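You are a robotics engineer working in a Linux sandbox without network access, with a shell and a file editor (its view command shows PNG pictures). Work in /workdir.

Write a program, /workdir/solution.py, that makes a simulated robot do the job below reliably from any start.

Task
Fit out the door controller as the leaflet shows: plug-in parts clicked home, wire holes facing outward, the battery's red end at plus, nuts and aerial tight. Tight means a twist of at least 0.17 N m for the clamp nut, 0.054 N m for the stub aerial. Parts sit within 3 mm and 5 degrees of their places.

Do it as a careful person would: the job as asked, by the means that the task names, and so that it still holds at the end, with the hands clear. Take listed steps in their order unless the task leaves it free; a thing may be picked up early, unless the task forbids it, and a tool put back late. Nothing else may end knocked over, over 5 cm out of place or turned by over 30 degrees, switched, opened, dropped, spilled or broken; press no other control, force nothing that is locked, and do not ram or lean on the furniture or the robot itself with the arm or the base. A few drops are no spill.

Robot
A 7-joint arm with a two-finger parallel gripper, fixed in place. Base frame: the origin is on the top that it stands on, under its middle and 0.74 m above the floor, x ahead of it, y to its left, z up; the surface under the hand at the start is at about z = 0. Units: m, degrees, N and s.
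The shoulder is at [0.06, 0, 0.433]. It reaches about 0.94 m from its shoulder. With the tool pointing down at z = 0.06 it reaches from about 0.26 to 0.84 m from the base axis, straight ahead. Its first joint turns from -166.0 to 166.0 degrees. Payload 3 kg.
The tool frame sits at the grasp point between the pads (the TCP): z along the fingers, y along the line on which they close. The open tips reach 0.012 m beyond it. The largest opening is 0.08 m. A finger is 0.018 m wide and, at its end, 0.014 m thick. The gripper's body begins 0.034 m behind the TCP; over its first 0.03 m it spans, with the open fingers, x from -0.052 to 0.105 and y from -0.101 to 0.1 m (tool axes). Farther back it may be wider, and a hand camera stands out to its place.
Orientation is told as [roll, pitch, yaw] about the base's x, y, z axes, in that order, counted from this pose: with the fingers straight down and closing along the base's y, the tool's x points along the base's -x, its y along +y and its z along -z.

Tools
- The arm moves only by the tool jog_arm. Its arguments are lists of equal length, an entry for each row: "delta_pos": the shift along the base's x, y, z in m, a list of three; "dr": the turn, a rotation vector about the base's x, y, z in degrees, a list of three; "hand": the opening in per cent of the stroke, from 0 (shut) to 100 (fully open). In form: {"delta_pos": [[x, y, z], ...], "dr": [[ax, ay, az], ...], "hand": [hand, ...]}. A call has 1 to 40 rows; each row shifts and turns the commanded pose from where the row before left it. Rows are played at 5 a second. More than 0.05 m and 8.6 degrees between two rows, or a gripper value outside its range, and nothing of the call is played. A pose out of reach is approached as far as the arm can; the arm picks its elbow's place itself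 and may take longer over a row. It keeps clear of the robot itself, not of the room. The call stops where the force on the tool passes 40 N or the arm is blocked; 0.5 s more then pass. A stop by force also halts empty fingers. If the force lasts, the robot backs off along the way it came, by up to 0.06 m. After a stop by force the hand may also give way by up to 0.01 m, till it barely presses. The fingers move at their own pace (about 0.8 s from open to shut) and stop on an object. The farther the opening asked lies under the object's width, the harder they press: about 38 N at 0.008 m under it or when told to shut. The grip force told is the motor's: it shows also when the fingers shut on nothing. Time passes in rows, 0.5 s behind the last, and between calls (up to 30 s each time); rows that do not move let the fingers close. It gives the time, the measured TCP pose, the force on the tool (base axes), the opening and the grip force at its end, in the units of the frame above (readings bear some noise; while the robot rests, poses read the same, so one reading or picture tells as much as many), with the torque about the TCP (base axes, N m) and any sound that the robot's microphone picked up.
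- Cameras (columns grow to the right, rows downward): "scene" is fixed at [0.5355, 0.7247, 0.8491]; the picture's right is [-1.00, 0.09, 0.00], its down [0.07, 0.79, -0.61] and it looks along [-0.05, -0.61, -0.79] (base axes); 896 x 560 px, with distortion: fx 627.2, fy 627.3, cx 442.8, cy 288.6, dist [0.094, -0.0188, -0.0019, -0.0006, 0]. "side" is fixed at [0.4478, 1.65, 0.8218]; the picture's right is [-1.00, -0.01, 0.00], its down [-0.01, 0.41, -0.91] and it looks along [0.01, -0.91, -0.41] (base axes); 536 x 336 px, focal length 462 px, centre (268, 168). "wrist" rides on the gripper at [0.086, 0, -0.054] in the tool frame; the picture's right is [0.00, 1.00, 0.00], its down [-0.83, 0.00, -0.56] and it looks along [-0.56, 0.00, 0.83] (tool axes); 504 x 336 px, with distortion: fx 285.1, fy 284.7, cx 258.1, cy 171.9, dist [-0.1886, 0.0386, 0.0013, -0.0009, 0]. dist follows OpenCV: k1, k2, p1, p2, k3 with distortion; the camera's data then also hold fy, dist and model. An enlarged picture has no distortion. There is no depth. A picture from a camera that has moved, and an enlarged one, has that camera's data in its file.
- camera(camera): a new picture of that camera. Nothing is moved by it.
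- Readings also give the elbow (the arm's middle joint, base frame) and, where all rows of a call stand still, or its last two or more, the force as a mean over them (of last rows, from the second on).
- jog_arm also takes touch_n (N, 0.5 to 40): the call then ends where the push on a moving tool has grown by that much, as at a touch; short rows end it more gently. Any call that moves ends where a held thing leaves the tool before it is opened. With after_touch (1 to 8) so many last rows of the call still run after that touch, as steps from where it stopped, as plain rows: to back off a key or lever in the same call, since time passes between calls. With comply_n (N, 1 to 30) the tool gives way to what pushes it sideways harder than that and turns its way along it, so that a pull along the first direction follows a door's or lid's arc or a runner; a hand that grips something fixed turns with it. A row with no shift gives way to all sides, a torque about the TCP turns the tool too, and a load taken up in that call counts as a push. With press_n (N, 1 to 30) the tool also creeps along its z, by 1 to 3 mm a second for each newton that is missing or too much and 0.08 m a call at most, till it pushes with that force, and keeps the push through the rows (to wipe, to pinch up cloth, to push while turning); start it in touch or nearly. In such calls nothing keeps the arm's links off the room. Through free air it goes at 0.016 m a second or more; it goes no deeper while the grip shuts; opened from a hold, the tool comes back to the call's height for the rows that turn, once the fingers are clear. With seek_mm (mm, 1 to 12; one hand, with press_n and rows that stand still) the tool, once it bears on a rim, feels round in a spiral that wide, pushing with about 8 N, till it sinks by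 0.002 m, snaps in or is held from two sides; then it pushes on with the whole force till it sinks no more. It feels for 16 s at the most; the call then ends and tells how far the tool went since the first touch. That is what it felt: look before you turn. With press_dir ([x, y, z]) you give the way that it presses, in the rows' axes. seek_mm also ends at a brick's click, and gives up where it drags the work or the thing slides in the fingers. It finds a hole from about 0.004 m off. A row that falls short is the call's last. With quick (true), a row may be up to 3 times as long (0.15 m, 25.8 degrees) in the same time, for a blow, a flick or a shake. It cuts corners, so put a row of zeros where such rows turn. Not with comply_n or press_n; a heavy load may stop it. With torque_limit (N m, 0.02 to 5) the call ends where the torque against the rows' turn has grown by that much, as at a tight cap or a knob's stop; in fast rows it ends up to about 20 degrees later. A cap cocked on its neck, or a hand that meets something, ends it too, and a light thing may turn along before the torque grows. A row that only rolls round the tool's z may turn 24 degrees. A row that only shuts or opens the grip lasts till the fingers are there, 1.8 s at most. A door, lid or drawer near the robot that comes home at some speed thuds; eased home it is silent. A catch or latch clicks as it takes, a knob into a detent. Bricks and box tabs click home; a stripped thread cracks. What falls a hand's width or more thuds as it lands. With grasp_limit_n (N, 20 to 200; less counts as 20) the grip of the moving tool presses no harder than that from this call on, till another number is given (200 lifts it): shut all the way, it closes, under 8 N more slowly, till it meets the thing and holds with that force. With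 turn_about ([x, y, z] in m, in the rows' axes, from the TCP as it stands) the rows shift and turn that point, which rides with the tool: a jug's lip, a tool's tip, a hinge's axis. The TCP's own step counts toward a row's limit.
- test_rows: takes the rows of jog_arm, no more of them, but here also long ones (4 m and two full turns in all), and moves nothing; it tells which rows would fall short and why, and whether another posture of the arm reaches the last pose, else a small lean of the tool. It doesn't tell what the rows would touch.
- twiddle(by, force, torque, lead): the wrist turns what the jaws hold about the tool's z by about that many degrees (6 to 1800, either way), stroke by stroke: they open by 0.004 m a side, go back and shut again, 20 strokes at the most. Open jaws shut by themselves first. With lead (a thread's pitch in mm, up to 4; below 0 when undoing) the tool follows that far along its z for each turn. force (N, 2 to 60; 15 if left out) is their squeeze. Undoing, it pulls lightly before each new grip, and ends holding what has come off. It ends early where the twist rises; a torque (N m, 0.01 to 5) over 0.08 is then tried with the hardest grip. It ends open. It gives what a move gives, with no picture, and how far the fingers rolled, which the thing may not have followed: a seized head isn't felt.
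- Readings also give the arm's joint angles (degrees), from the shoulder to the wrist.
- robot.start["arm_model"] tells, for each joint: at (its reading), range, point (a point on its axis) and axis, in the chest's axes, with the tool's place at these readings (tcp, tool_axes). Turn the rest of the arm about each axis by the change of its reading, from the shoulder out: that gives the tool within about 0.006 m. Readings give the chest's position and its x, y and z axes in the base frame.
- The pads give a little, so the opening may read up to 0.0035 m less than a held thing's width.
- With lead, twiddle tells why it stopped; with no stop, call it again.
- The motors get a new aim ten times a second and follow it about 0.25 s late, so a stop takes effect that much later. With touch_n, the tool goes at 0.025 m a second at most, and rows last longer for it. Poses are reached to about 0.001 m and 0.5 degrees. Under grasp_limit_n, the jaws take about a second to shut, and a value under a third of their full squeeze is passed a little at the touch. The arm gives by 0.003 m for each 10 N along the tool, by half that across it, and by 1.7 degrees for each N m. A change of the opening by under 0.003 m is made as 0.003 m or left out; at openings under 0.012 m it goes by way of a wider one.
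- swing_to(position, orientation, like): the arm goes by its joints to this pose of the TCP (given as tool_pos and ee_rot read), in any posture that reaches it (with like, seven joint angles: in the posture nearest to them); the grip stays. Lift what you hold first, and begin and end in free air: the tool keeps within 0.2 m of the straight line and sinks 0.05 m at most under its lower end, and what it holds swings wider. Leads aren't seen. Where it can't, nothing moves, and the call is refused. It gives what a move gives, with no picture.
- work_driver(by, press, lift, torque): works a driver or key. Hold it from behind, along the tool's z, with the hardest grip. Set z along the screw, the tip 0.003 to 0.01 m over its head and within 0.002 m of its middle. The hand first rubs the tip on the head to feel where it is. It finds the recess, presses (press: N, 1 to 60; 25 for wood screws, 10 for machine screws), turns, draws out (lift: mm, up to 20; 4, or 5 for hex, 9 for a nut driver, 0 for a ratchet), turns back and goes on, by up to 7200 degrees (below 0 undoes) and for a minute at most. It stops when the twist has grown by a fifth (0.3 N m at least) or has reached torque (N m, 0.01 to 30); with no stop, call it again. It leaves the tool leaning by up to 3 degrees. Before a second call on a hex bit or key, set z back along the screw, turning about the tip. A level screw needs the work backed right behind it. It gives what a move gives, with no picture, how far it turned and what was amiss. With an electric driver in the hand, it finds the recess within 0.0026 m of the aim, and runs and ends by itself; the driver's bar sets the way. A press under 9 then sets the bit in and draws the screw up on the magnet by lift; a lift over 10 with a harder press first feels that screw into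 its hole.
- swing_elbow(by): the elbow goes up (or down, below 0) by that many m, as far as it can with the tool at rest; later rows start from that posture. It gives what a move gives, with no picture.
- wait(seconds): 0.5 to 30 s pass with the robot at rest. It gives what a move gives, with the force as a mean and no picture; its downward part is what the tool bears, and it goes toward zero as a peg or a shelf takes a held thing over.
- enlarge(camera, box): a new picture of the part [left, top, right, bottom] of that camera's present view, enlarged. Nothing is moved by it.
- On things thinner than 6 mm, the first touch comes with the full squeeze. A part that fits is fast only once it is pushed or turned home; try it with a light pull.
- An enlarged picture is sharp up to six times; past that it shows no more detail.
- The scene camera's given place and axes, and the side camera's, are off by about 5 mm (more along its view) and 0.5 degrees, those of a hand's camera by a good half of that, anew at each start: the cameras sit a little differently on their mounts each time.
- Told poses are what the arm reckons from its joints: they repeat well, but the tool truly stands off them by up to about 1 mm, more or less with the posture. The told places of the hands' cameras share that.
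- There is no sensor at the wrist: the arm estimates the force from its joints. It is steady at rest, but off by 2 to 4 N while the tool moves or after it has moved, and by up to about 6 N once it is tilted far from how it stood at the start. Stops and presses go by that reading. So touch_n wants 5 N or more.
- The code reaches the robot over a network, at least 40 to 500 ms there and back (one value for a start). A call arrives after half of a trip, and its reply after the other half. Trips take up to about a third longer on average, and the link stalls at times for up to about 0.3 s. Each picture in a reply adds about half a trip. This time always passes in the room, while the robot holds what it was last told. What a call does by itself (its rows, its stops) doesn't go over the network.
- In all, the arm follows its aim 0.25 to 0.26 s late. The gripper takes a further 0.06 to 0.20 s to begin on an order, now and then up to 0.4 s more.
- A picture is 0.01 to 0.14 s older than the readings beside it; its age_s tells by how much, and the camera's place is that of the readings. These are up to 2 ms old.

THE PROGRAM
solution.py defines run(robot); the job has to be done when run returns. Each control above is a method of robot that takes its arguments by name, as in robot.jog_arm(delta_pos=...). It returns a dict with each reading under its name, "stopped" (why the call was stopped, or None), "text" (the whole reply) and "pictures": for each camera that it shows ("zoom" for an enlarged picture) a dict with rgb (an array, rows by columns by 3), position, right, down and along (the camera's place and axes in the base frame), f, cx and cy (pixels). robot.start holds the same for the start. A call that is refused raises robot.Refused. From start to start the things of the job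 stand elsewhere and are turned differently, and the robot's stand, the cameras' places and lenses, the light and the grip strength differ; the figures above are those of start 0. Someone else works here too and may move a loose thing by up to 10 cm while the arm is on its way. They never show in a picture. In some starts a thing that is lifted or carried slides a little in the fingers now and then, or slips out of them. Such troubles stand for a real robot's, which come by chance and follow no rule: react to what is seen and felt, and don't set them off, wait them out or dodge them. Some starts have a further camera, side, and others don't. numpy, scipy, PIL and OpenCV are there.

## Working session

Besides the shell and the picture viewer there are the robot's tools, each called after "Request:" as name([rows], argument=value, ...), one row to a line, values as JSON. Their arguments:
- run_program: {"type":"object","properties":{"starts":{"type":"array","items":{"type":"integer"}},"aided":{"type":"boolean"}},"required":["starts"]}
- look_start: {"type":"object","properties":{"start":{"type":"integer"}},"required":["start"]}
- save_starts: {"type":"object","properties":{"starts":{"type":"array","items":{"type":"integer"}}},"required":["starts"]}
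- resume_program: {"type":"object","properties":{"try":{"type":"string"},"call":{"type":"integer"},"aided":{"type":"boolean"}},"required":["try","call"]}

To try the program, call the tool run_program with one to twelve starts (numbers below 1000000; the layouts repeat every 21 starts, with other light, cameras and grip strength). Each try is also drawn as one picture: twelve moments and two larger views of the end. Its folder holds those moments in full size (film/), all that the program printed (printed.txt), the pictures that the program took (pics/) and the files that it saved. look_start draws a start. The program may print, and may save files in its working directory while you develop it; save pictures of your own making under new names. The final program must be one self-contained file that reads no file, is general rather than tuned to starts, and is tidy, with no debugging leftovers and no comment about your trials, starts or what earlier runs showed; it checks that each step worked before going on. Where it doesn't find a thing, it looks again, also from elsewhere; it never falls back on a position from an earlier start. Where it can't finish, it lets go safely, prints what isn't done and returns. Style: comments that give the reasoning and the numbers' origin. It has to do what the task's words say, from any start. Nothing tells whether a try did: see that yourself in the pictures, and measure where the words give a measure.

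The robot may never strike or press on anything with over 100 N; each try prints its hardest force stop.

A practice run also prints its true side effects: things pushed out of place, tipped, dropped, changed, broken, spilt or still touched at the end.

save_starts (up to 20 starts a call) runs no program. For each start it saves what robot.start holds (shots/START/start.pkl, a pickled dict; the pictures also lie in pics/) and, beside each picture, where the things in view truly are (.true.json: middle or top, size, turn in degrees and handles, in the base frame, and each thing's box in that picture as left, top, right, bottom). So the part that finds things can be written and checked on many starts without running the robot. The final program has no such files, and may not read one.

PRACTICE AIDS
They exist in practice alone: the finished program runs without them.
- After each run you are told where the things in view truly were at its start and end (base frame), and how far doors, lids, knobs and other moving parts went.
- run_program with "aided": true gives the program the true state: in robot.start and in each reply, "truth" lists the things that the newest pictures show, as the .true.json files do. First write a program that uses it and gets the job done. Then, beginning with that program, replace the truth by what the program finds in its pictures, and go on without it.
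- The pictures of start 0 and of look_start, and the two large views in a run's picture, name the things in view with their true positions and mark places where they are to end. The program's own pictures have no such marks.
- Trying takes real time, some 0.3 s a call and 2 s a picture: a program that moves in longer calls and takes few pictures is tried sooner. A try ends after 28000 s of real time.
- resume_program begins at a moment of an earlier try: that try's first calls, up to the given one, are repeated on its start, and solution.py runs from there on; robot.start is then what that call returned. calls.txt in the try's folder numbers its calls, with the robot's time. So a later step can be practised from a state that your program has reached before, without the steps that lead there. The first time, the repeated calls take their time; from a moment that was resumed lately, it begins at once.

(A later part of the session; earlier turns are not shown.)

```bash
cd /workdir && cat src/j_bench.py src/k_plan.py
```

```text
# ---------------------------------------------------------------- knowing where everything is

class Part:
    """One part of the job: its seat in the board's frame, and its pose T if that is known, else the place to look first."""

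    def __init__(self, kind, seat, entry):
        self.kind, self.seat, self.entry = kind, pose(np.array(seat) * MM), entry * MM
        self.T, self.last, self.tight, self.fitted = None, None, False, False

    def lose(self, point):
        self.T, self.last = None, point

    @property
    def middle(self):
        return apply(self.T, self.kind.shape.middle)


class Bench:
    """Finds the board, trues the camera on the chassis, and keeps track of the parts."""

    # Free moves keep 20 mm over this height, and so pass over any small part, wherever it may have been moved to.
    LID = 0.028

    def __init__(self, arm):
        self.arm, self.parts = arm, [Part(*step) for step in STEPS]
        self.board, wide = find_board(arm)
        self.leaflet, self.white = find_leaflet(wide, self.board), whiteness(wide, self.board)
        self.bare = Room(arm.joints, self.board[:3, 3], self.fixed())
        self.table, self.heap = table_and_clutter(wide, self.white, self.board, self.bare)
        views = self.survey(self.bare.with_things((), 0.16))
        self.map_clutter(wide + views)
        self.true_up()
        for view in wide + views:
            view.T = view.told @ arm.correction
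        self.leaflet, self.white = find_leaflet(wide + views, self.board), whiteness(views, self.board)
        self.bare = Room(arm.joints, self.board[:3, 3], self.fixed())
        self.map_clutter(wide + views)
        self.glances = self.glance(views)

    def fixed(self):
        return [(BOARD, self.board), (CHASSIS, self.board), (LEAFLET, self.leaflet), (PEDESTAL, pose())]

    def others(self, but=()):
        return [(part.kind.shape, part.T) for part in self.parts if part.T is not None and part not in but]

    def room(self, but=(), lid=0.0):
        return self.cluttered.with_things(self.others(but), lid)

    def transit(self, but=()):
        """The room for free moves; while a tall part is missing, it may stand anywhere."""
        tall = [BOARD_TOP * MM + part.kind.shape.size[2] for part in self.parts if part.T is None and part not in but]
        return self.room(but, max([self.LID] + tall))

    def on_plan(self, plan, points):
        """The values of a plan at points of the table."""
        cell = ((apply(inv(self.board), points) - CELLS[0, 0])[..., :2] / CELL).round().astype(int)
        return plan[cell[..., 1].clip(0, plan.shape[0] - 1), cell[..., 0].clip(0, plan.shape[1] - 1)]

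    def map_clutter(self, views):
        self.table, self.heap = table_and_clutter(views, self.white, self.board, self.bare)
        heap = self.on_plan(self.heap * ndimage.binary_dilation(self.table, disc(0.06)), self.bare.spots(2))
        self.cluttered = self.bare.with_things(())
        self.cluttered.heights[:] = np.maximum(self.bare.heights, np.kron(heap / Room.UNIT, np.ones((2, 2))))

    def glance(self, views):
        return [Glance(view, self.white, self.board, self.fixed(), self.bare) for view in views]

    def survey(self, room, shift=0.0):
        """Pictures of the table, taken until the part of it round the board has been seen about twice."""
        grid = apply(self.board, CELLS)
        wanted = (np.abs(CELLS[..., 0]) < 0.52) & (np.abs(CELLS[..., 1] + 0.02) < 0.27) & (self.heap == 0) & (self.bare.height(grid, 8) < 0.016)
        need, views = 1.0 * wanted, []
        for _ in range(9):
            pull = cv2.GaussianBlur(need, (0, 0), 0.07 / CELL) * wanted
            if pull.max() < 0.06:
                break
            target = grid.reshape(-1, 3)[pull.argmax()] + shift * self.board[:3, 0]
            if self.arm.look_at(room, target, 0.4, steepest=20) or self.arm.look_at(room, target, 0.4):
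                views += self.arm.quarters()
                need = np.maximum(need - np.minimum(np.max([sight(view, grid, self.bare) for view in views[-4:]], 0), 0.7), 0)
            need *= 1 - 0.6 * (np.linalg.norm(grid - target, axis=-1) < 0.1)
        return views

    def true_up(self):
        """Looks at the chassis from all round, which gives its pose and the camera's to some tenths of a mm."""
        arm, room, stations = self.arm, self.transit(), []
        middle = apply(self.board, [-0.02, 0, 0.02])
        for _ in range(7):
            earlier = [Z] + [views[0].eye - middle for views in stations[-4:]]
            if (arm.look_at(room, middle, 0.24, earlier, 30, rolls=[views[0].T[:3, 0] for views in stations[-1:]])
                    or arm.look_at(room, middle, 0.24, earlier[-1:], 18)):
                stations.append([arm.photo(apply(self.board, [x, 0, 0.02]), 0.06) for x in (-0.085, 0.01, 0.095)])
        if len(stations) < 3:
            raise Trouble('the chassis cannot be seen from enough sides')
        self.board, arm.correction = calibrate(self.board, stations, arm.correction)

    def levels(self, point):
        """The heights on which a part near a point may rest."""
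        near = self.bare.height(point + np.array(list(itertools.product(np.arange(-20, 21, 4), np.arange(-20, 21, 4), [0]))) * MM)
        low, high = near.min(), min(near.max(), 0.028)
        return np.linspace(low, high, int(np.ceil(max(high - low, 0) / 0.005)) + 1)

    def study(self, part, point, reach, rivals=(), seat=None):
        """Looks at a place from two to four sides. Tells whether the part is there, and then notes how it lies.

        rivals are other kinds of part that might be taken for it. With a seat, it is looked for standing in that.
        """
        arm, kind, room, views = self.arm, part.kind, self.transit([part]), []
        things, part.T = self.fixed() + self.others([part]), None

        def guesses(sort):
            if seat is None:
                return lying_near(sort, point, self.levels(point), reach)
            return [seat], np.outer(np.arange(0, part.entry, 1.5 * MM), Z)

        # A part shows half or more of its edges, and a gaudy one its paint; pale paint looks much like the board.
        least = np.array([0.42, -0.15 if kind.pale or kind is CARD else 0.25])
        for count in (2, 3, 4):
            while len(views) < count:
                earlier = [view.eye - point for view in views]
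                if not (arm.look_at(room, point, 0.22, earlier, 40) or arm.look_at(room, point, 0.25, earlier, 12)):
                    break
                views.append(arm.photo(point, 1.3 * kind.shape.radius + reach))
            if not views:
                return False
            T, score, lead, shares = interpret(kind, views, self.white, things, *guesses(kind))
            if (shares > least + 0.08).all() and lead > 20 * len(views) or len(views) < count or (shares < least - 0.12).any():
                break
            point = apply(T, kind.shape.middle)
        if (shares > least).all() and all(interpret(rival, views, self.white, things, *guesses(rival))[1] < score for rival in rivals):
            part.T = T
        return part.T is not None

    def off_seat(self, part):
        """How far a part is beside its seat and above it (m), and turned from it (degrees)."""
        seat = self.board @ part.seat
        offset = part.middle - apply(seat, part.kind.shape.middle)
        angle = np.degrees(np.arccos(min(part.T[2, 2], 1))) if part.kind.same is ALL_ROUND else turned_apart(part.kind, part.T, seat)
        return np.hypot(*offset[:2]), offset[2], angle

    def likely(self):
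        """Where a part can lie. Past the table's rim the floor shows, and rims of cloth look like many things."""
        possible = ndimage.binary_erosion(self.table, disc(0.04)) & (self.heap < 0.04) & (self.bare.height(apply(self.board, CELLS)) < 0.09)
        return possible * np.where(ndimage.binary_dilation(self.heap > 0, disc(0.03)), 0.5, 1)

    def search(self, part, glances, tries):
        """Studies the places in the glances that look most like the part."""
        grid = apply(self.board, CELLS)
        plan = trace(part.kind, glances, self.others([part]), self.likely())
        # A nest hides the outline of a pale part that stands in it, so there any sign counts double.
        for kind, x, y, *_ in NESTS:
            plan *= 1 + (kind is part.kind) * (np.hypot(CELLS[..., 0] - x * MM, CELLS[..., 1] - y * MM) < 0.01)
        rivals = {other.kind for other in self.parts if other.kind.pale and part.kind.pale and not other.fitted} - {part.kind, BATTERY, AERIAL}
        for _ in range(tries):
            if plan.max() < 0.03:
                break
            point = grid.reshape(-1, 3)[plan.argmax()]
            point = np.r_[point[:2], self.levels(point).mean() + part.kind.shape.size.min() / 2]
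            if self.study(part, point, 0.015 if part.kind is not AERIAL else 0.027, rivals):
                return True
            plan *= np.linalg.norm((grid - point)[..., :2], axis=-1) > 0.012 + 0.4 * part.kind.shape.radius
        return False

    def take_stock(self):
        """Finds the parts, the gaudy and the big ones first: each one found makes the others easier to tell."""
        order = [BLUE_PLUG, GREEN_PLUG, PURPLE_FUSE, RELAY, ORANGE_PLUG, BATTERY, RED_FUSE, NUT, CARD, CLAMP, RADIO, AERIAL, GREY_PLUG]
        for tries in (2, 5):
            for part in sorted(self.parts, key=lambda part: order.index(part.kind)):
                if part.T is None:
                    self.search(part, self.glances, tries)

    def find_again(self, part):
        """Finds a part: in its seat if it was last near that, then round its last place, then anywhere on the table."""
        arm, seat = self.arm, self.board @ part.seat
        middle = apply(seat, part.kind.shape.middle)
        if part.last is not None:
            if np.linalg.norm((part.last - middle)[:2]) < 0.04 and self.study(part, middle, 0.008, seat=seat):
                return True
            point = np.r_[part.last[:2], 0.02]
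            arm.jaws(STROKE)
            if arm.look_at(self.transit(), point, 0.36, steepest=20) or arm.look_at(self.transit(), point, 0.36):
                if self.search(part, self.glance(arm.quarters()), 3):
                    return True
        return any(self.search(part, self.glance(self.survey(self.transit(), shift)), 6) for shift in (0.0, 0.06))

    def avoid(self, point):
        """Keeps away from a place where the hand met something that is not known."""
        self.cluttered.stamp(box(0, 0, 30, 30, 0, point[2] / MM, 'dark'), pose(point * [1, 1, 0]))

    def open_spots(self, room, near, count=3):
        """Level, bare places with much room round them, in easy reach and not far from a point."""
        spots = room.spots(5)
        z = spots[..., 2].astype(np.float32)
        level = ndimage.maximum_filter(z, 13) - ndimage.minimum_filter(z, 13) < MM
        room_round = np.minimum(ndimage.distance_transform_edt(z < 0.02) * 0.005, 0.12)
        out = np.linalg.norm(spots[..., :2] - self.arm.joints.shoulder[:2], axis=-1)
        score = room_round - 0.6 * np.maximum(np.abs(out - 0.48) - 0.07, 0) - 0.06 * np.linalg.norm(spots - near, axis=-1)
        score[~(level & (z < 0.009) & self.on_plan(ndimage.binary_erosion(self.table, disc(0.14)), spots))] = -9
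        chosen = []
        for _ in range(count):
            chosen.append(spots.reshape(-1, 3)[score.argmax()])
            score[np.linalg.norm(spots - chosen[-1], axis=-1) < 0.09] = -9
        return chosen


# ---------------------------------------------------------------- choosing grasps

# The pad's face in the tool's x and z: its middle and half its size.
PAD_MIDDLE, PAD_HALF = 3 * MM, 8.75 * MM
# How much wider than the part the jaws stand: to take it, and to let go of it between neighbours.
TAKING, LEAVING = 0.008, 0.004
STEEPEST = 62  # degrees; with more lean the hand would meet the table before the fingers do


class Grasps:
    """All ways to hold a kind of part: TCP poses in its frame, turned in steps of 5 degrees about the closing axis."""

    def __init__(self, kind):
        rows = []
        for group, ((axis, block), sign, angle) in enumerate(itertools.product(kind.grips, (1, -1), range(0, 360, 5))):
            size, centre = np.r_[block[:2], block[3] - block[2]] * MM, Z * np.mean(block[2:]) * MM
            side = np.cross(Z, axis)
            along = turn(axis, angle) @ -Z
            R = np.c_[np.cross(sign * axis, along), sign * axis, along]
            extents = abs(size @ side), size[2]
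            face = np.array([u * extents[0] * side + v * extents[1] * Z for u, v in itertools.product(np.linspace(-0.45, 0.45, 10), repeat=2)])
            # The pads may sit off the face's middle, towards the hand, to keep the finger tips off the ground.
            offsets = []
            for direction, extent in zip((side, Z), extents):
                steps = np.arange(0, extent / 2 + 1.4 * PAD_HALF, np.clip(extent / 7, MM, 6 * MM))
                square = abs(along @ direction) < 0.2
                offsets.append(np.outer(np.r_[steps, -steps[1:]] if square else -np.sign(along @ direction) * steps, direction))
            pads = (offsets[0][:, None] + offsets[1]).reshape(-1, 3)
            touched = (np.abs((face - pads[:, None]) @ R[:, ::2]) < PAD_HALF).all(-1)
            area = extents[0] * extents[1] / (170 * MM ** 2)
            share = np.minimum(touched.mean(1) * max(area, 1), 1)
            # A grip far from the middle lets the part's weight, or the push into its seat, turn it between the pads.
            lever = touched @ face / np.maximum(touched.sum(1), 1)[:, None]
            lever = np.abs(lever @ side) + 0.3 * np.abs(lever[:, 2])
            palm = (kind.shape.corners @ along).min() - (centre + pads) @ along + PAD_MIDDLE > -0.028
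            cost = 0.8 * (1 - share) ** 2 + 25 * lever + 0.3 * max(1 - area, 0)
            for k in np.flatnonzero((share > 0.2) & palm):
                rows.append((pose(centre + pads[k] - PAD_MIDDLE * along, R), size @ axis, group, cost[k]))
        self.T, self.width, self.group, self.cost = (np.array(column) for column in zip(*rows))


grasps = functools.cache(Grasps)


def spread(width, slack):
    """The opening round a part. Under 12 mm the jaws would go by way of a wider one."""
    return max(width + slack, 0.013)


def crowding(room, T, width, opening, shut_room=None):
    """A cost for each TCP pose: zero with plenty of room round hand and fingers, infinite where they would touch."""
    cost = np.full(len(T), np.inf)
    i = np.flatnonzero(room.gap(T, np.vstack([fingers(opening, FINGER.corners), HAND_OUTLINE]), 1) > 0.0007)
    i = i[room.gap(T[i], fingers(opening, FINGER_SKIN), 1) > 0.0007]
    i = i[(shut_room or room).gap(T[i], fingers(width, FINGER_SKIN[FINGER_SKIN[:, 1] < 3 * MM]), 0) > 0.0005]
    body = room.gap(T[i], HAND_SKIN, 5)
    i, body = i[body > 0.0025], body[body > 0.0025]
    tips = room.gap(T[i], fingers(opening, FINGER_SKIN[FINGER_SKIN[:, 2] > -0.012]), 3)
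    cost[i] = 0.3 * np.clip(1 - tips / 0.003, 0, 1) + 0.5 * np.clip(1 - body / 0.012, 0, 1) ** 2
    return cost


def fit(room, ways, T, slack, allowed=True, shut_room=None, reach=True):
    """The cost of each grasp on a part at T (one pose, or one for each grasp)."""
    hands = T @ ways.T
    cost = np.full(len(hands), np.inf, np.float32)
    usable = allowed & (hands[:, 2, 2] < -np.cos(np.radians(STEEPEST))) & (np.abs(hands[:, 2, 1]) < 0.4)
    for width in np.unique(ways.width[usable]):
        i = np.flatnonzero(usable & (ways.width == width))
        cost[i] = crowding(room, hands[i], width, spread(width, slack), shut_room)
    i = np.flatnonzero(np.isfinite(cost))
    if reach and len(i):
        # Grasps of one attitude lie within a few mm of each other, so the arm is tried for one of them.
        _, first, member = np.unique(ways.group[i], return_index=True, return_inverse=True)
        cost[i] += room.reach(hands[i[first]])[1][member]
    return cost


def tipped(kind, ways, T, degrees):
    """For each grasp, the part's pose when it is set down short of T by a tilt that spares the hand as much lean."""
    hands = T @ ways.T
    axes = hands[:, :3, 1] * np.sign(hands[:, 2, :1])
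    poses = np.tile(T, (len(hands), 1, 1))
    poses[:, :3, :3] = Rotation.from_rotvec(np.radians(degrees) * axes).as_matrix() @ T[:3, :3]
    poses[:, :3, 3] = apply(T, kind.shape.middle) - poses[:, :3, :3] @ kind.shape.middle
    return grounded(kind.shape, poses, apply(T, kind.shape.corners)[:, 2].min())


class Stage:
    """A way to lay a part down on open ground, and what each grasp costs there to put it and to take it."""

    # A part that is let go up to 10 degrees short of its rest falls into it; the narrowest, a plug's nose, tips at 14.
    TILTS = np.array([0, 5, 10])

    def __init__(self, kind, T, guess=None):
        self.kind, self.T, self.sure = kind, T, False
        if guess:
            self.put, self.take = guess.put, guess.take

    def work_out(self, room, allowed=True, reach=True):
        ways = grasps(self.kind)
        self.take = fit(room, ways, self.T, TAKING, allowed, reach=reach)
        leaning = allowed & ((self.T @ ways.T)[:, 2, 2] > -0.87)
        puts = [self.take] + [fit(room, ways, tipped(self.kind, ways, self.T, tilt), TAKING, leaning, reach=reach) + 0.003 * tilt ** 2 for tilt in self.TILTS[1:]]
        self.put, self.tilt, self.sure = np.min(puts, 0), self.TILTS[np.argmin(puts, 0)], reach
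        if not reach:
            # Until the arm has been tried on it, a stage is taken to cost a little more than a good one does.
            self.put, self.take = self.put + 0.3, self.take + 0.3
        return self


@functools.cache
def open_stages(kind):
    """The part's rests on an empty table. A fuse or card on its blades is no rest."""
    empty = Room(None, (0, 0))
    rests = [up for up in kind.rests if up[2] < 1 or kind not in (RED_FUSE, PURPLE_FUSE, CARD)]
    return [Stage(kind, grounded(kind.shape, pose(-upright(up) @ kind.shape.middle, upright(up)), 0)).work_out(empty, reach=False) for up in rests]


def variants(kind, T):
    """The poses that describe the same part; for a round one, starting from that with its x level."""
    if kind.same is ALL_ROUND and abs(T[2, 2]) < 0.998:
        T = T @ pose(R=turn(Z, -np.degrees(np.arctan2(T[2, 0], T[2, 1]))))
    return [T @ S for S in kind.same]


def seat_costs(kind, room, seat):
    """The cost of each grasp for the move into the seat, for each of the poses in which the part fits it."""
    ways = grasps(kind)
    lean = np.degrees(np.arccos(np.abs(ways.T[:, 2, 2]).clip(0, 1)))
    if kind.fixing == 'screw':
        # The wrist turns about the tool's own axis, so that has to be the thread's.
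        allowed = (lean < 1) & (np.hypot(ways.T[:, 0, 3], ways.T[:, 1, 3]) < 0.1 * MM)
    else:
        allowed = lean < (STEEPEST if kind.fixing == 'click' else 21)
    seats = [seat @ S for S in kind.same]
    return seats, np.array([fit(room, ways, T, LEAVING, allowed) + lean / 70 for T in seats], np.float32)


# hand is the TCP pose at which the jaws shut, from `opening` to about `width`; grasp is that pose in the part's frame.
# goal is the part's next pose, in its seat if `seats`; it is None where the part is only to be brought into the open.
Move = collections.namedtuple('Move', 'hand width opening grasp goal seats')


def reluctance(hands, shunned):
    """A cost for being like one of the TCP poses that have failed before."""
    return sum(0.7 * (np.abs(hands - hand) < [0.2, 0.2, 0.2, 0.012]).all((1, 2)) for hand in shunned)


def plan(part, room, room_with, seat, spots, shunned, stops_left):
    """The first move of the cheapest way to take a part to its seat, laying it down at most `stops_left` times; or None."""
    kind, ways = part.kind, grasps(part.kind)
    seats, into = seat_costs(kind, room, seat)
    starts = variants(kind, part.T)
    out = np.array([fit(room_with, ways, T, TAKING, shut_room=room) + reluctance(T @ ways.T, shunned) for T in starts])
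    stages = [Stage(kind, pose(spot, turn(Z, yaw)) @ stage.T, stage) for spot in spots for yaw in range(0, 360, 30) for stage in open_stages(kind)]
    own, seated = (ways.cost + 1).astype(np.float32), into.min(0)
    for _ in range(60):
        put, take = np.array([stage.put for stage in stages]), np.array([stage.take for stage in stages])
        # held[n][g] is the cost from holding the part by grasp g to its seat with at most n stops, lying[n][k] from stage k.
        held, lying = [seated], []
        for _ in range(stops_left):
            lying.append((take + (own + held[-1])).min(1))
            held.append(np.minimum(seated, (put + lying[-1][:, None]).min(0)))
        total = out + own + held[-1]
        if not np.isfinite(total.min()):
            return None
        start, first = np.unravel_index(total.argmin(), total.shape)
        g, stops = first, []
        for n in reversed(range(stops_left)):
            if held[n + 1][g] >= seated[g]:
                break
            stops.append(stages[(put[:, g] + lying[n]).argmin()])
            g = (stops[-1].take + own + held[n]).argmin()
        doubtful = [stage for stage in stops if not stage.sure]
        if not doubtful:
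            goal = tipped(kind, ways, stops[0].T, stops[0].tilt[first])[first] if stops else seats[into[:, first].argmin()]
            width, grasp = ways.width[first], ways.T[first]
            return Move(starts[start] @ grasp, width, spread(width, TAKING), grasp, goal, not stops)
        doubtful[0].work_out(room, np.isfinite(doubtful[0].put))
    return None


def snatch(part, room, room_with, shunned):
    """A move that only gets a part out of a tight place, the hand turned and tilted in any way that fits in there; or None.

    The pads need not meet its faces squarely: they turn it to themselves, or hold it by two corners.
    """
    shape = part.kind.shape
    points = apply(part.T, np.vstack([piece.rim(max(shape.radius / 9, 1.5 * MM)) for piece in shape.pieces])) - part.middle
    offsets = np.linspace(-1, 1, 9) * max(shape.radius - 0.008, 0.009)
    backs = np.array([-1.5, 0, 1, 2, 3, 4, 5, 6, 7, 8, 9, 10, 12, 14]) * MM + max(points[:, 2].max() - 0.012, 0)
    rows = []
    for yaw, lean, roll in itertools.product(range(0, 360, 10), (0, 15, 30, 45, -15, -30), (0, 10, -10, 20, -20)):
        R = spin(2, yaw) @ spin(1, lean) @ spin(0, roll) @ DOWN
        x, y, z = (points @ R).T
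        # The part's extent between the fingers, for each place of the pads and for their last few mm left out.
        beside, beyond = np.abs(x - offsets[:, None]) - PAD_HALF, z + backs[:, None] - PAD_HALF
        sides = []
        for rim, tip in ((-MM, -MM), (1.5 * MM, 2 * MM), (0, 5 * MM)):
            inside = (beside[:, None] < -rim) & (beyond < -tip)
            sides.append([np.where(inside, s * y, -1).max(-1) for s in (1, -1)])
        width, firm, deep = np.sum(sides, 1).clip(0)
        askew = np.degrees(np.arccos(np.abs(R[:, 1] @ part.T[:3, :3]).max()))
        # Where the part is widest at the pads' very rim, the squeeze tends to drive it out; a long one swings wide as it turns.
        cost = (150 * (width - firm) + 0.5 * (1 - deep / np.maximum(width, MM)) + 20 * (np.abs(offsets)[:, None] + np.abs(backs))
                + askew * shape.radius + abs(lean) / 200 + abs(roll) / 50)
        for i, j in zip(*np.nonzero((firm > 0.7 * width) & (firm > 0.004) & (width < 0.06))):
            middle = (sides[0][0][i, j] - sides[0][1][i, j]) / 2
            rows.append((cost[i, j], width[i, j], *(R @ [offsets[i], middle, -backs[j] - PAD_MIDDLE]), *R.ravel()))
    rows = np.array(sorted(rows)).reshape(-1, 14)
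    hands = np.tile(pose(), (len(rows), 1, 1))
    hands[:, :3, 3], hands[:, :3, :3] = part.middle + rows[:, 2:5], rows[:, 5:].reshape(-1, 3, 3)
    own, widths = rows[:, 0] + reluctance(hands, shunned), np.round(rows[:, 1] / 0.002) * 0.002
    best, least = None, np.inf
    for first in range(0, len(rows), 3000):
        chunk = first + np.flatnonzero(own[first:first + 3000] < least)
        for width, slack in itertools.product(np.unique(widths[chunk]), (0.016, 0.01, 0.006)):
            i = chunk[widths[chunk] == width]
            cost = own[i] + crowding(room_with, hands[i], 0.7 * width, spread(width, slack), room) + 0.15 * (slack < TAKING)
            i, cost = i[cost < least], cost[cost < least]
            if len(i):
                cost += room.reach(hands[i])[1]
                if cost.min() < least:
                    hand, least = hands[i[cost.argmin()]], cost.min()
                    best = Move(hand, width, spread(width, slack), inv(part.T) @ hand, None, False)
    return best
```

```bash
cd /workdir && cat dbg.py fake.py fk.py fk.sh mk.sh lg.py
```

```text
# ======== development only: logging wrappers
import pickle,time,os
_out=open('out.txt','w');_t0=time.time();_S={'n':0,'t':0,'img':0}
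np.set_printoptions(precision=2,suppress=True,linewidth=200)
def P(*x): print(_S['n'],round(_S['t']),*x,file=_out,flush=True)
U6=np.array([1e3,1e3,1e3,57.3,57.3,57.3])
def _pack(v): return dict(jpg=cv2.imencode('.png',v.rgb)[1],f=v.f,c=v.centre,T=v.T,told=v.told,bl=[b[1] for b in v.blockers])
def _draw(view,shape,T,bl=()):
    im=(255*(view.rgb/255.)**.7).astype(np.uint8)[:,:,::-1].copy();i=shape.visible(T,view,bl)
    a=view.project(apply(T,shape.points[i]-shape.strokes[i]*.25));b=view.project(apply(T,shape.points[i]+shape.strokes[i]*.25))
    for p,q in zip((a*16).astype(int).tolist(),(b*16).astype(int).tolist()): cv2.line(im,p,q,(255,0,255),1,cv2.LINE_AA,4)
    return im
def _save(tag,im,obj=None):
    _S['img']+=1;n=f"d{_S['img']:03d}_{tag}".replace(' ','_');cv2.imwrite(n+'.jpg',im)
    if obj is not None: pickle.dump(obj,open(n+'.pkl','wb'))
    return n[:4]
class _Robot:
    def __init__(s,r): s.r=r;s.start=r.start;s.Refused=r.Refused;s.calls=open('texts.txt','w')
    def __getattr__(s,k):
        f=getattr(s.r,k)
        def g(**a):
            _S['n']+=1
            try: r=f(**a)
            except s.Refused as e: P('  REFUSED',k,str(e)[:150],'from',_S.get('q'),a if k=='swing_to' else '');raise
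            _S['t']=r.get('time_s',_S['t']);_S['q']=r.get('joint angles');o={x:y for x,y in a.items() if x not in('delta_pos','dr','hand','position','orientation','like','box','camera')}
            if k!='enlarge':
                print(_S['n'],k,o,np.sum(a.get('delta_pos',[[0]]),0)*1e3,a.get('hand',[''])[-1],r['text'].replace('\n',' | '),file=s.calls,flush=True)
                extra={x:y for x,y in r.items() if x not in('stopped','text','time_s','tool_pos','ee_rot','ft_force','ft_torque','opening','finger_force','joint angles','elbow','pictures','chest position','chest axes','truth','stops so far','mean force') and not x.startswith(('joints allow','stopped in'))}
                if o or r.get('stopped') or extra: P('   ',k[:3],o,(np.sum(a.get('delta_pos',[[0]]),0)*1e3).round(1),'z',round(r['tool_pos'][2]*1e3,1),'F',r['ft_force'],'o',round(r['opening']*1e3,1),str(r.get('stopped') or '')[:60],str(extra or '')[:200])
            return r
        return g
def _wrap(owner,name,after):
    f=owner[name] if isinstance(owner,dict) else getattr(owner,name)
    def g(*a,**k):
        t=time.process_time()
        try: r=f(*a,**k)
        except Trouble as e: P('TROUBLE in',name,e);raise
        if after: after(r,time.process_time()-t,*a,**k)
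        return r
    owner.__setitem__(name,g) if isinstance(owner,dict) else setattr(owner,name,g)
_G=globals()
def _a(r,dt,kind,views,white,things,seeds,shifts):
    n=_save('study_'+kind.name,np.hstack([_draw(v,kind.shape,r[0],things)[:,86:418] for v in views]),dict(kind=kind.name,views=[_pack(v) for v in views],T=r[0],white=white,seed=seeds[0],shifts=shifts))
    P('  interpret',n,kind.name,len(views),'score',round(float(r[1])),'lead',round(min(float(r[2]),999)),r[3],(apply(r[0],kind.shape.middle)*1e3).round(1),'up',r[0][2,:3],round(dt,1))
_wrap(_G,'interpret',_a)
def _a(r,dt,shape,T,views,sigmas,prior=None,blockers=()):
    who=__import__('sys')._getframe(2).f_code.co_name
    if who in('interpret','calibrate','find_leaflet'): return
    if who=='interpret': return
    n=_save(who,np.hstack([_draw(v,shape,r[0],blockers) for v in views]),dict(views=[_pack(v) for v in views],T=T,R=r[0],prior=prior))
    d=difference(r[0],T);c=apply(T,shape.middle) if shape is not CHASSIS else views[0].on_level(views[0].size/2,.025)
    d[:3]=apply(r[0]@inv(T),c)-c;P('  ',who,n,(d*U6).round(1))
_wrap(_G,'refine',_a)
_wrap(_G,'shares',lambda r,dt,*a:P('     shares',r))
_wrap(_G,'match_board',lambda r,dt,*a:P('match_board',round(r[1],2)))
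def _a(r,dt,T,stations,c):
    P('calibrate',len(stations),r[0][:3,3]*1e3,round(np.degrees(np.arctan2(r[0][1,0],r[0][0,0])),2),difference(r[1],pose())*U6,round(dt,1))
    pickle.dump(dict(T=T,stations=[[_pack(v) for v in s] for s in stations],r=r),open('cal.pkl','wb'))
_wrap(_G,'calibrate',_a)
def _a(r,dt,part,*a):
    if r is None: return P('PLAN none',part.kind.name,round(dt,1))
    g=r.grasp;lean=lambda H:round(np.degrees(np.arccos(min(-H[2,2],1)))*np.sign(H[2,0]+1e-9))
    P('PLAN',part.kind.name,'up',part.T[2,:3],'width',round(r.width*1e3,1),round(r.slack*1e3),'at',(g[:3,3]*1e3).round(1),'lean',lean(r.hand),lean(r.goal@g),'SEAT' if r.seats else f'stage {(r.goal[:2,3]*1e3).round()} up {r.goal[2,:3]}',round(dt,1))
_wrap(_G,'plan',_a)
def _state(b): return dict(board=b.board,leaflet=b.leaflet,white=b.white,table=b.table,heap=b.heap,corr=b.arm.correction,parts=[(p.T,p.fitted) for p in b.parts],heights=b.cluttered.heights,centre=b.cluttered.centre)
def _dump(b,name):
    import zlib;open(name,'wb').write(zlib.compress(pickle.dumps(_state(b)),1))
_wrap(Bench,'take_stock',lambda r,dt,b:(P('stock missing',[p.kind.name for p in b.parts if p.T is None],round(dt),'MB',__import__('resource').getrusage(0).ru_maxrss//1024),_dump(b,'stock.pkz')))
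_wrap(Bench,'survey',lambda r,dt,b,*a:P('survey',len(r)//4,round(dt)))
_wrap(Bench,'__init__',lambda r,dt,b,*a:P('bench',round(dt)))
_wrap(Job,'fit',lambda r,dt,j,p:(P('FITTED' if p.fitted else 'FAILED',p.kind.name,'cpu',round(time.process_time()),'real',round(time.time()-_t0)),_dump(j.bench,f'state{j.bench.parts.index(p):02d}.pkz')))
for _n in('take','put','seat'): _wrap(Job,_n,None)
_wrap(Bench,'find_again',None)
_run=run
def run(robot): _run(_Robot(robot))
"offline kinematic stand-in for the robot, with a flat-shaded renderer"
from dv import *
from truth import board as tboard, things as tthings
def render(f,c,T,items,size=(504,332),ss=1):
    W,H=size;v=View(np.zeros((H,W,3),np.uint8),f,c,T);uv=np.stack(np.meshgrid(np.arange(W),np.arange(H)),-1);ray=v.rays(uv).astype(np.float32)
    depth=np.where(ray[...,2]<-1e-3,-v.eye[2]/np.minimum(ray[...,2],-1e-3),50).astype(np.float32);img=np.empty((H,W,3),np.float32);img[:]=COLOURS['mat']
    L=unit(np.array([.3,.2,1.]))
    for sh,U in items:
        for p in sh.pieces:
            P=apply(U,p.corners);z=(P-v.eye)@T[:3,2]
            if z.max()<0.01: continue
            q=v.project(P);a=np.clip(np.floor(q.min(0)),0,size).astype(int);b=np.clip(np.ceil(q.max(0))+1,0,size).astype(int)
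            if z.min()<0.01: a,b=(0,0),size
            if b[0]<=a[0] or b[1]<=a[1]: continue
            pl=p.planes@inv(U);r=ray[a[1]:b[1],a[0]:b[0]]@pl[:,:3].T.astype(np.float32)+1e-12;t=-(pl[:,:3]@v.eye+pl[:,3]).astype(np.float32)/r
            ti=np.where(r<0,t,-9);k=ti.argmax(-1);ti=ti.max(-1);to=np.where(r>0,t,99).min(-1);d=depth[a[1]:b[1],a[0]:b[0]];m=(ti<to)&(ti>0)&(ti<d)
            d[m]=ti[m];img[a[1]:b[1],a[0]:b[0]][m]=(0.6+0.42*(pl[:,:3]@L).clip(-.3,1))[k[m],None]*np.array(COLOURS[p.paint])
    return (cv2.GaussianBlur(img,(0,0),.6)*200+np.random.randn(H,W,3)*1.0).clip(0,255).astype(np.uint8)
class Refused(Exception): pass
class Fake:
    Refused=Refused
    def __init__(s,n,parts=(),leaf=None):
        s.start=pickle.load(open(f'shots/{n}/start.pkl','rb'));s.J=Joints(s.start);s.q=np.array(s.start['joint angles']);s.T=s.J.chain(s.q)[0]
        c,yaw,_=tboard(n);s.B=pose([*c,0],turn(Z,yaw));s.parts=[[k,T.copy()] for k,T in parts];s.open=.08;s.t=0;s.held=None;s.calls=0;s.pics=0;s.hits=[]
        s.fixed=[(BOARD,s.B),(CHASSIS,s.B),(PEDESTAL,pose()),(LEAFLET,s.B@pose([0,.19,0]) if leaf is None else leaf)]
        a=Arm(s);s.mount=a.mount;s.K=a.lens;s.dist=a.distortion
        s.start['truth']=tthings(n)
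    def reply(s,dt=0,**k):
        s.t+=dt+.2;s.calls+=1
        if s.held is not None: s.held[0][1]=s.T@s.held[1]
        return dict(dict(stopped=None,text='',time_s=round(s.t,1),tool_pos=s.T[:3,3].tolist(),ee_rot=Rotation.from_matrix(s.T[:3,:3]@DOWN).as_euler('xyz',degrees=True).tolist(),ft_force=[0,0,0],ft_torque=[0,0,0],opening=s.open,finger_force=0,pictures={},**{'joint angles':s.q.tolist()}),**k)
    def ik(s,T,like):
        q=s.J.postures(T[None],1.0)[0];q=q[np.isfinite(q[:,0])]
        return q[((q-like)**2).sum(1).argmin()] if len(q) else None
    def swing_to(s,position,orientation,like):
        T=pose(position,Rotation.from_euler('xyz',orientation,degrees=True).as_matrix()@DOWN);q=s.ik(T,like)
        if q is None: raise Refused('no ik')
        dt=.9+np.abs(q-s.q).max()/41;s.q,s.T=q,T;return s.reply(dt)
    def wait(s,seconds): return s.reply(seconds,**{'mean force':[0,0,0]})
    def test_rows(s,**k): return s.reply()
    def jog_arm(s,delta_pos,dr,hand,**k):
        assert 1<=len(hand)<=40 and np.linalg.norm(delta_pos,axis=1).max()<=.05 and np.linalg.norm(dr,axis=1).max()<=8.6
        for d,w,h in zip(delta_pos,dr,hand):
            T=nudged(s.T,np.r_[d,np.radians(w)]);q=s.ik(T,s.q)
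            if q is None: s.hits.append('short');break
            s.q,s.T=q,T;s.grip(h*.0008)
        return s.reply(.5+.2*len(hand))
    def grip(s,o):
        if s.held is not None:
            if o<=s.open: return
            k,T=s.held[0];T=s.T@s.held[1];b=apply(inv(s.B),T[:3,3])
            if abs(b[0])>140 or abs(b[1])>80:
                up=max([u*g for u in(X,Y,Z) for g in(1,-1)],key=lambda u:u@T[2,:3]);w=np.cross(T[:3,:3]@up,Z);lo=apply(T,k.shape.corners)[:,2].min();m=apply(T,k.shape.middle)
                T[:3,:3]=Rotation.from_rotvec(w).as_matrix()@T[:3,:3];T[:3,3]=m-T[:3,:3]@k.shape.middle;T=grounded(k.shape,T,.008 if lo>.004 else 0)
            s.held[0][1]=T;s.held=None
        if o<s.open:
            for p in s.parts:
                q=apply(inv(s.T)@p[1],p[0].shape.skin[0]);q=q[(np.abs(q[:,0])<.009)&(np.abs(q[:,2]-.003)<.009)&(np.abs(q[:,1])<s.open/2+.001)]
                if len(q)>3 and np.ptp(q[:,1])>o:
                    s.open=np.ptp(q[:,1]);s.held=(p,shifted(inv(s.T)@p[1],-Y*(q[:,1].max()+q[:,1].min())/2));return
        s.open=o
    def twiddle(s,**k):
        s.grip(s.open+.008);return s.reply(20,text='twist')
    def enlarge(s,camera,box):
        assert 0<=box[0]<box[2]<=504 and 0<=box[1]<box[3]<=336,box
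        p=cv2.undistortPoints(np.array([[box[0],box[1]],[box[2],box[3]],[box[0],box[3]],[box[2],box[1]]],float)[:,None],s.K,s.dist)[:,0]
        lo,hi=p.min(0),p.max(0);f=min(504/(hi-lo)[0],332/(hi-lo)[1]);c=np.array([252,166])-f*(lo+hi)/2;C=s.T@s.mount;s.pics+=1
        items=s.fixed+[(k.shape,T) for k,T in s.parts]+[(FINGER,s.T@u@pose(Y*s.open/2)) for u in TWO_WAYS]
        return s.reply(pictures={'zoom':dict(rgb=render(f,c-.5,C,items),f=f,cx=c[0],cy=c[1],position=C[:3,3],right=C[:3,0],down=C[:3,1],along=C[:3,2])})
"run solution.py on the fake robot: fk.py start"
from ds import *
from fake import Fake
import sys,runpy
n=int(sys.argv[1]);p=[p for p in logs() if num(p)==n][0];L,B,corr=load(p);R=pickle.load(open(p.replace('log.pkl','fit.pkl'),'rb'));parts=[]
for t,T in zip(L['parts'],R):
    k=KINDS[t['name']];T=T.copy();T[:3,3]+=np.array(t['centre'])-apply(T,k.shape.middle);parts.append((k,grounded(k.shape,T,max(t['foot_top_z'][0],0) if t['tilt']%90==0 else apply(T,k.shape.corners)[:,2].min())))
f=Fake(n,parts);d=f'tmp/fk{n}';os.system(f'rm -rf {d};mkdir -p {d}');os.chdir(d)
runpy.run_path('/workdir/solution.py')['run'](f);print(f.calls,f.pics,round(f.t),f.hits)
#!/bin/bash
cd /workdir; export OMP_NUM_THREADS=1 OPENBLAS_NUM_THREADS=1; ./mk.sh dbg.py $EXTRA
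for n in "$@"; do (timeout 560 python3 fk.py $n 2>&1 | tail -5) & done; wait
#!/bin/bash
cat src/*.py "$@" > solution.py
import sys,re
for l in open(sys.argv[1]):
    l=re.sub(r"\"joints allow a turn about the tool's z of\": \[[^]]*\],? ?","",l)
    l=re.sub(r"'stops so far': '[^']*',? ?","",l)
    l=l.replace("'mean force': ","mf");l=re.sub(r"stopped in row (\d+): the force on the tool changed by as much a?",r"TOUCH\1",l)
    l=re.sub(r"'stopped in row.*$","",l);l=re.sub(r"\{,? ?\}","",l);l=re.sub(r" +"," ",l).replace('[ ','[').replace(' ]',']')
    print(l.rstrip())
```

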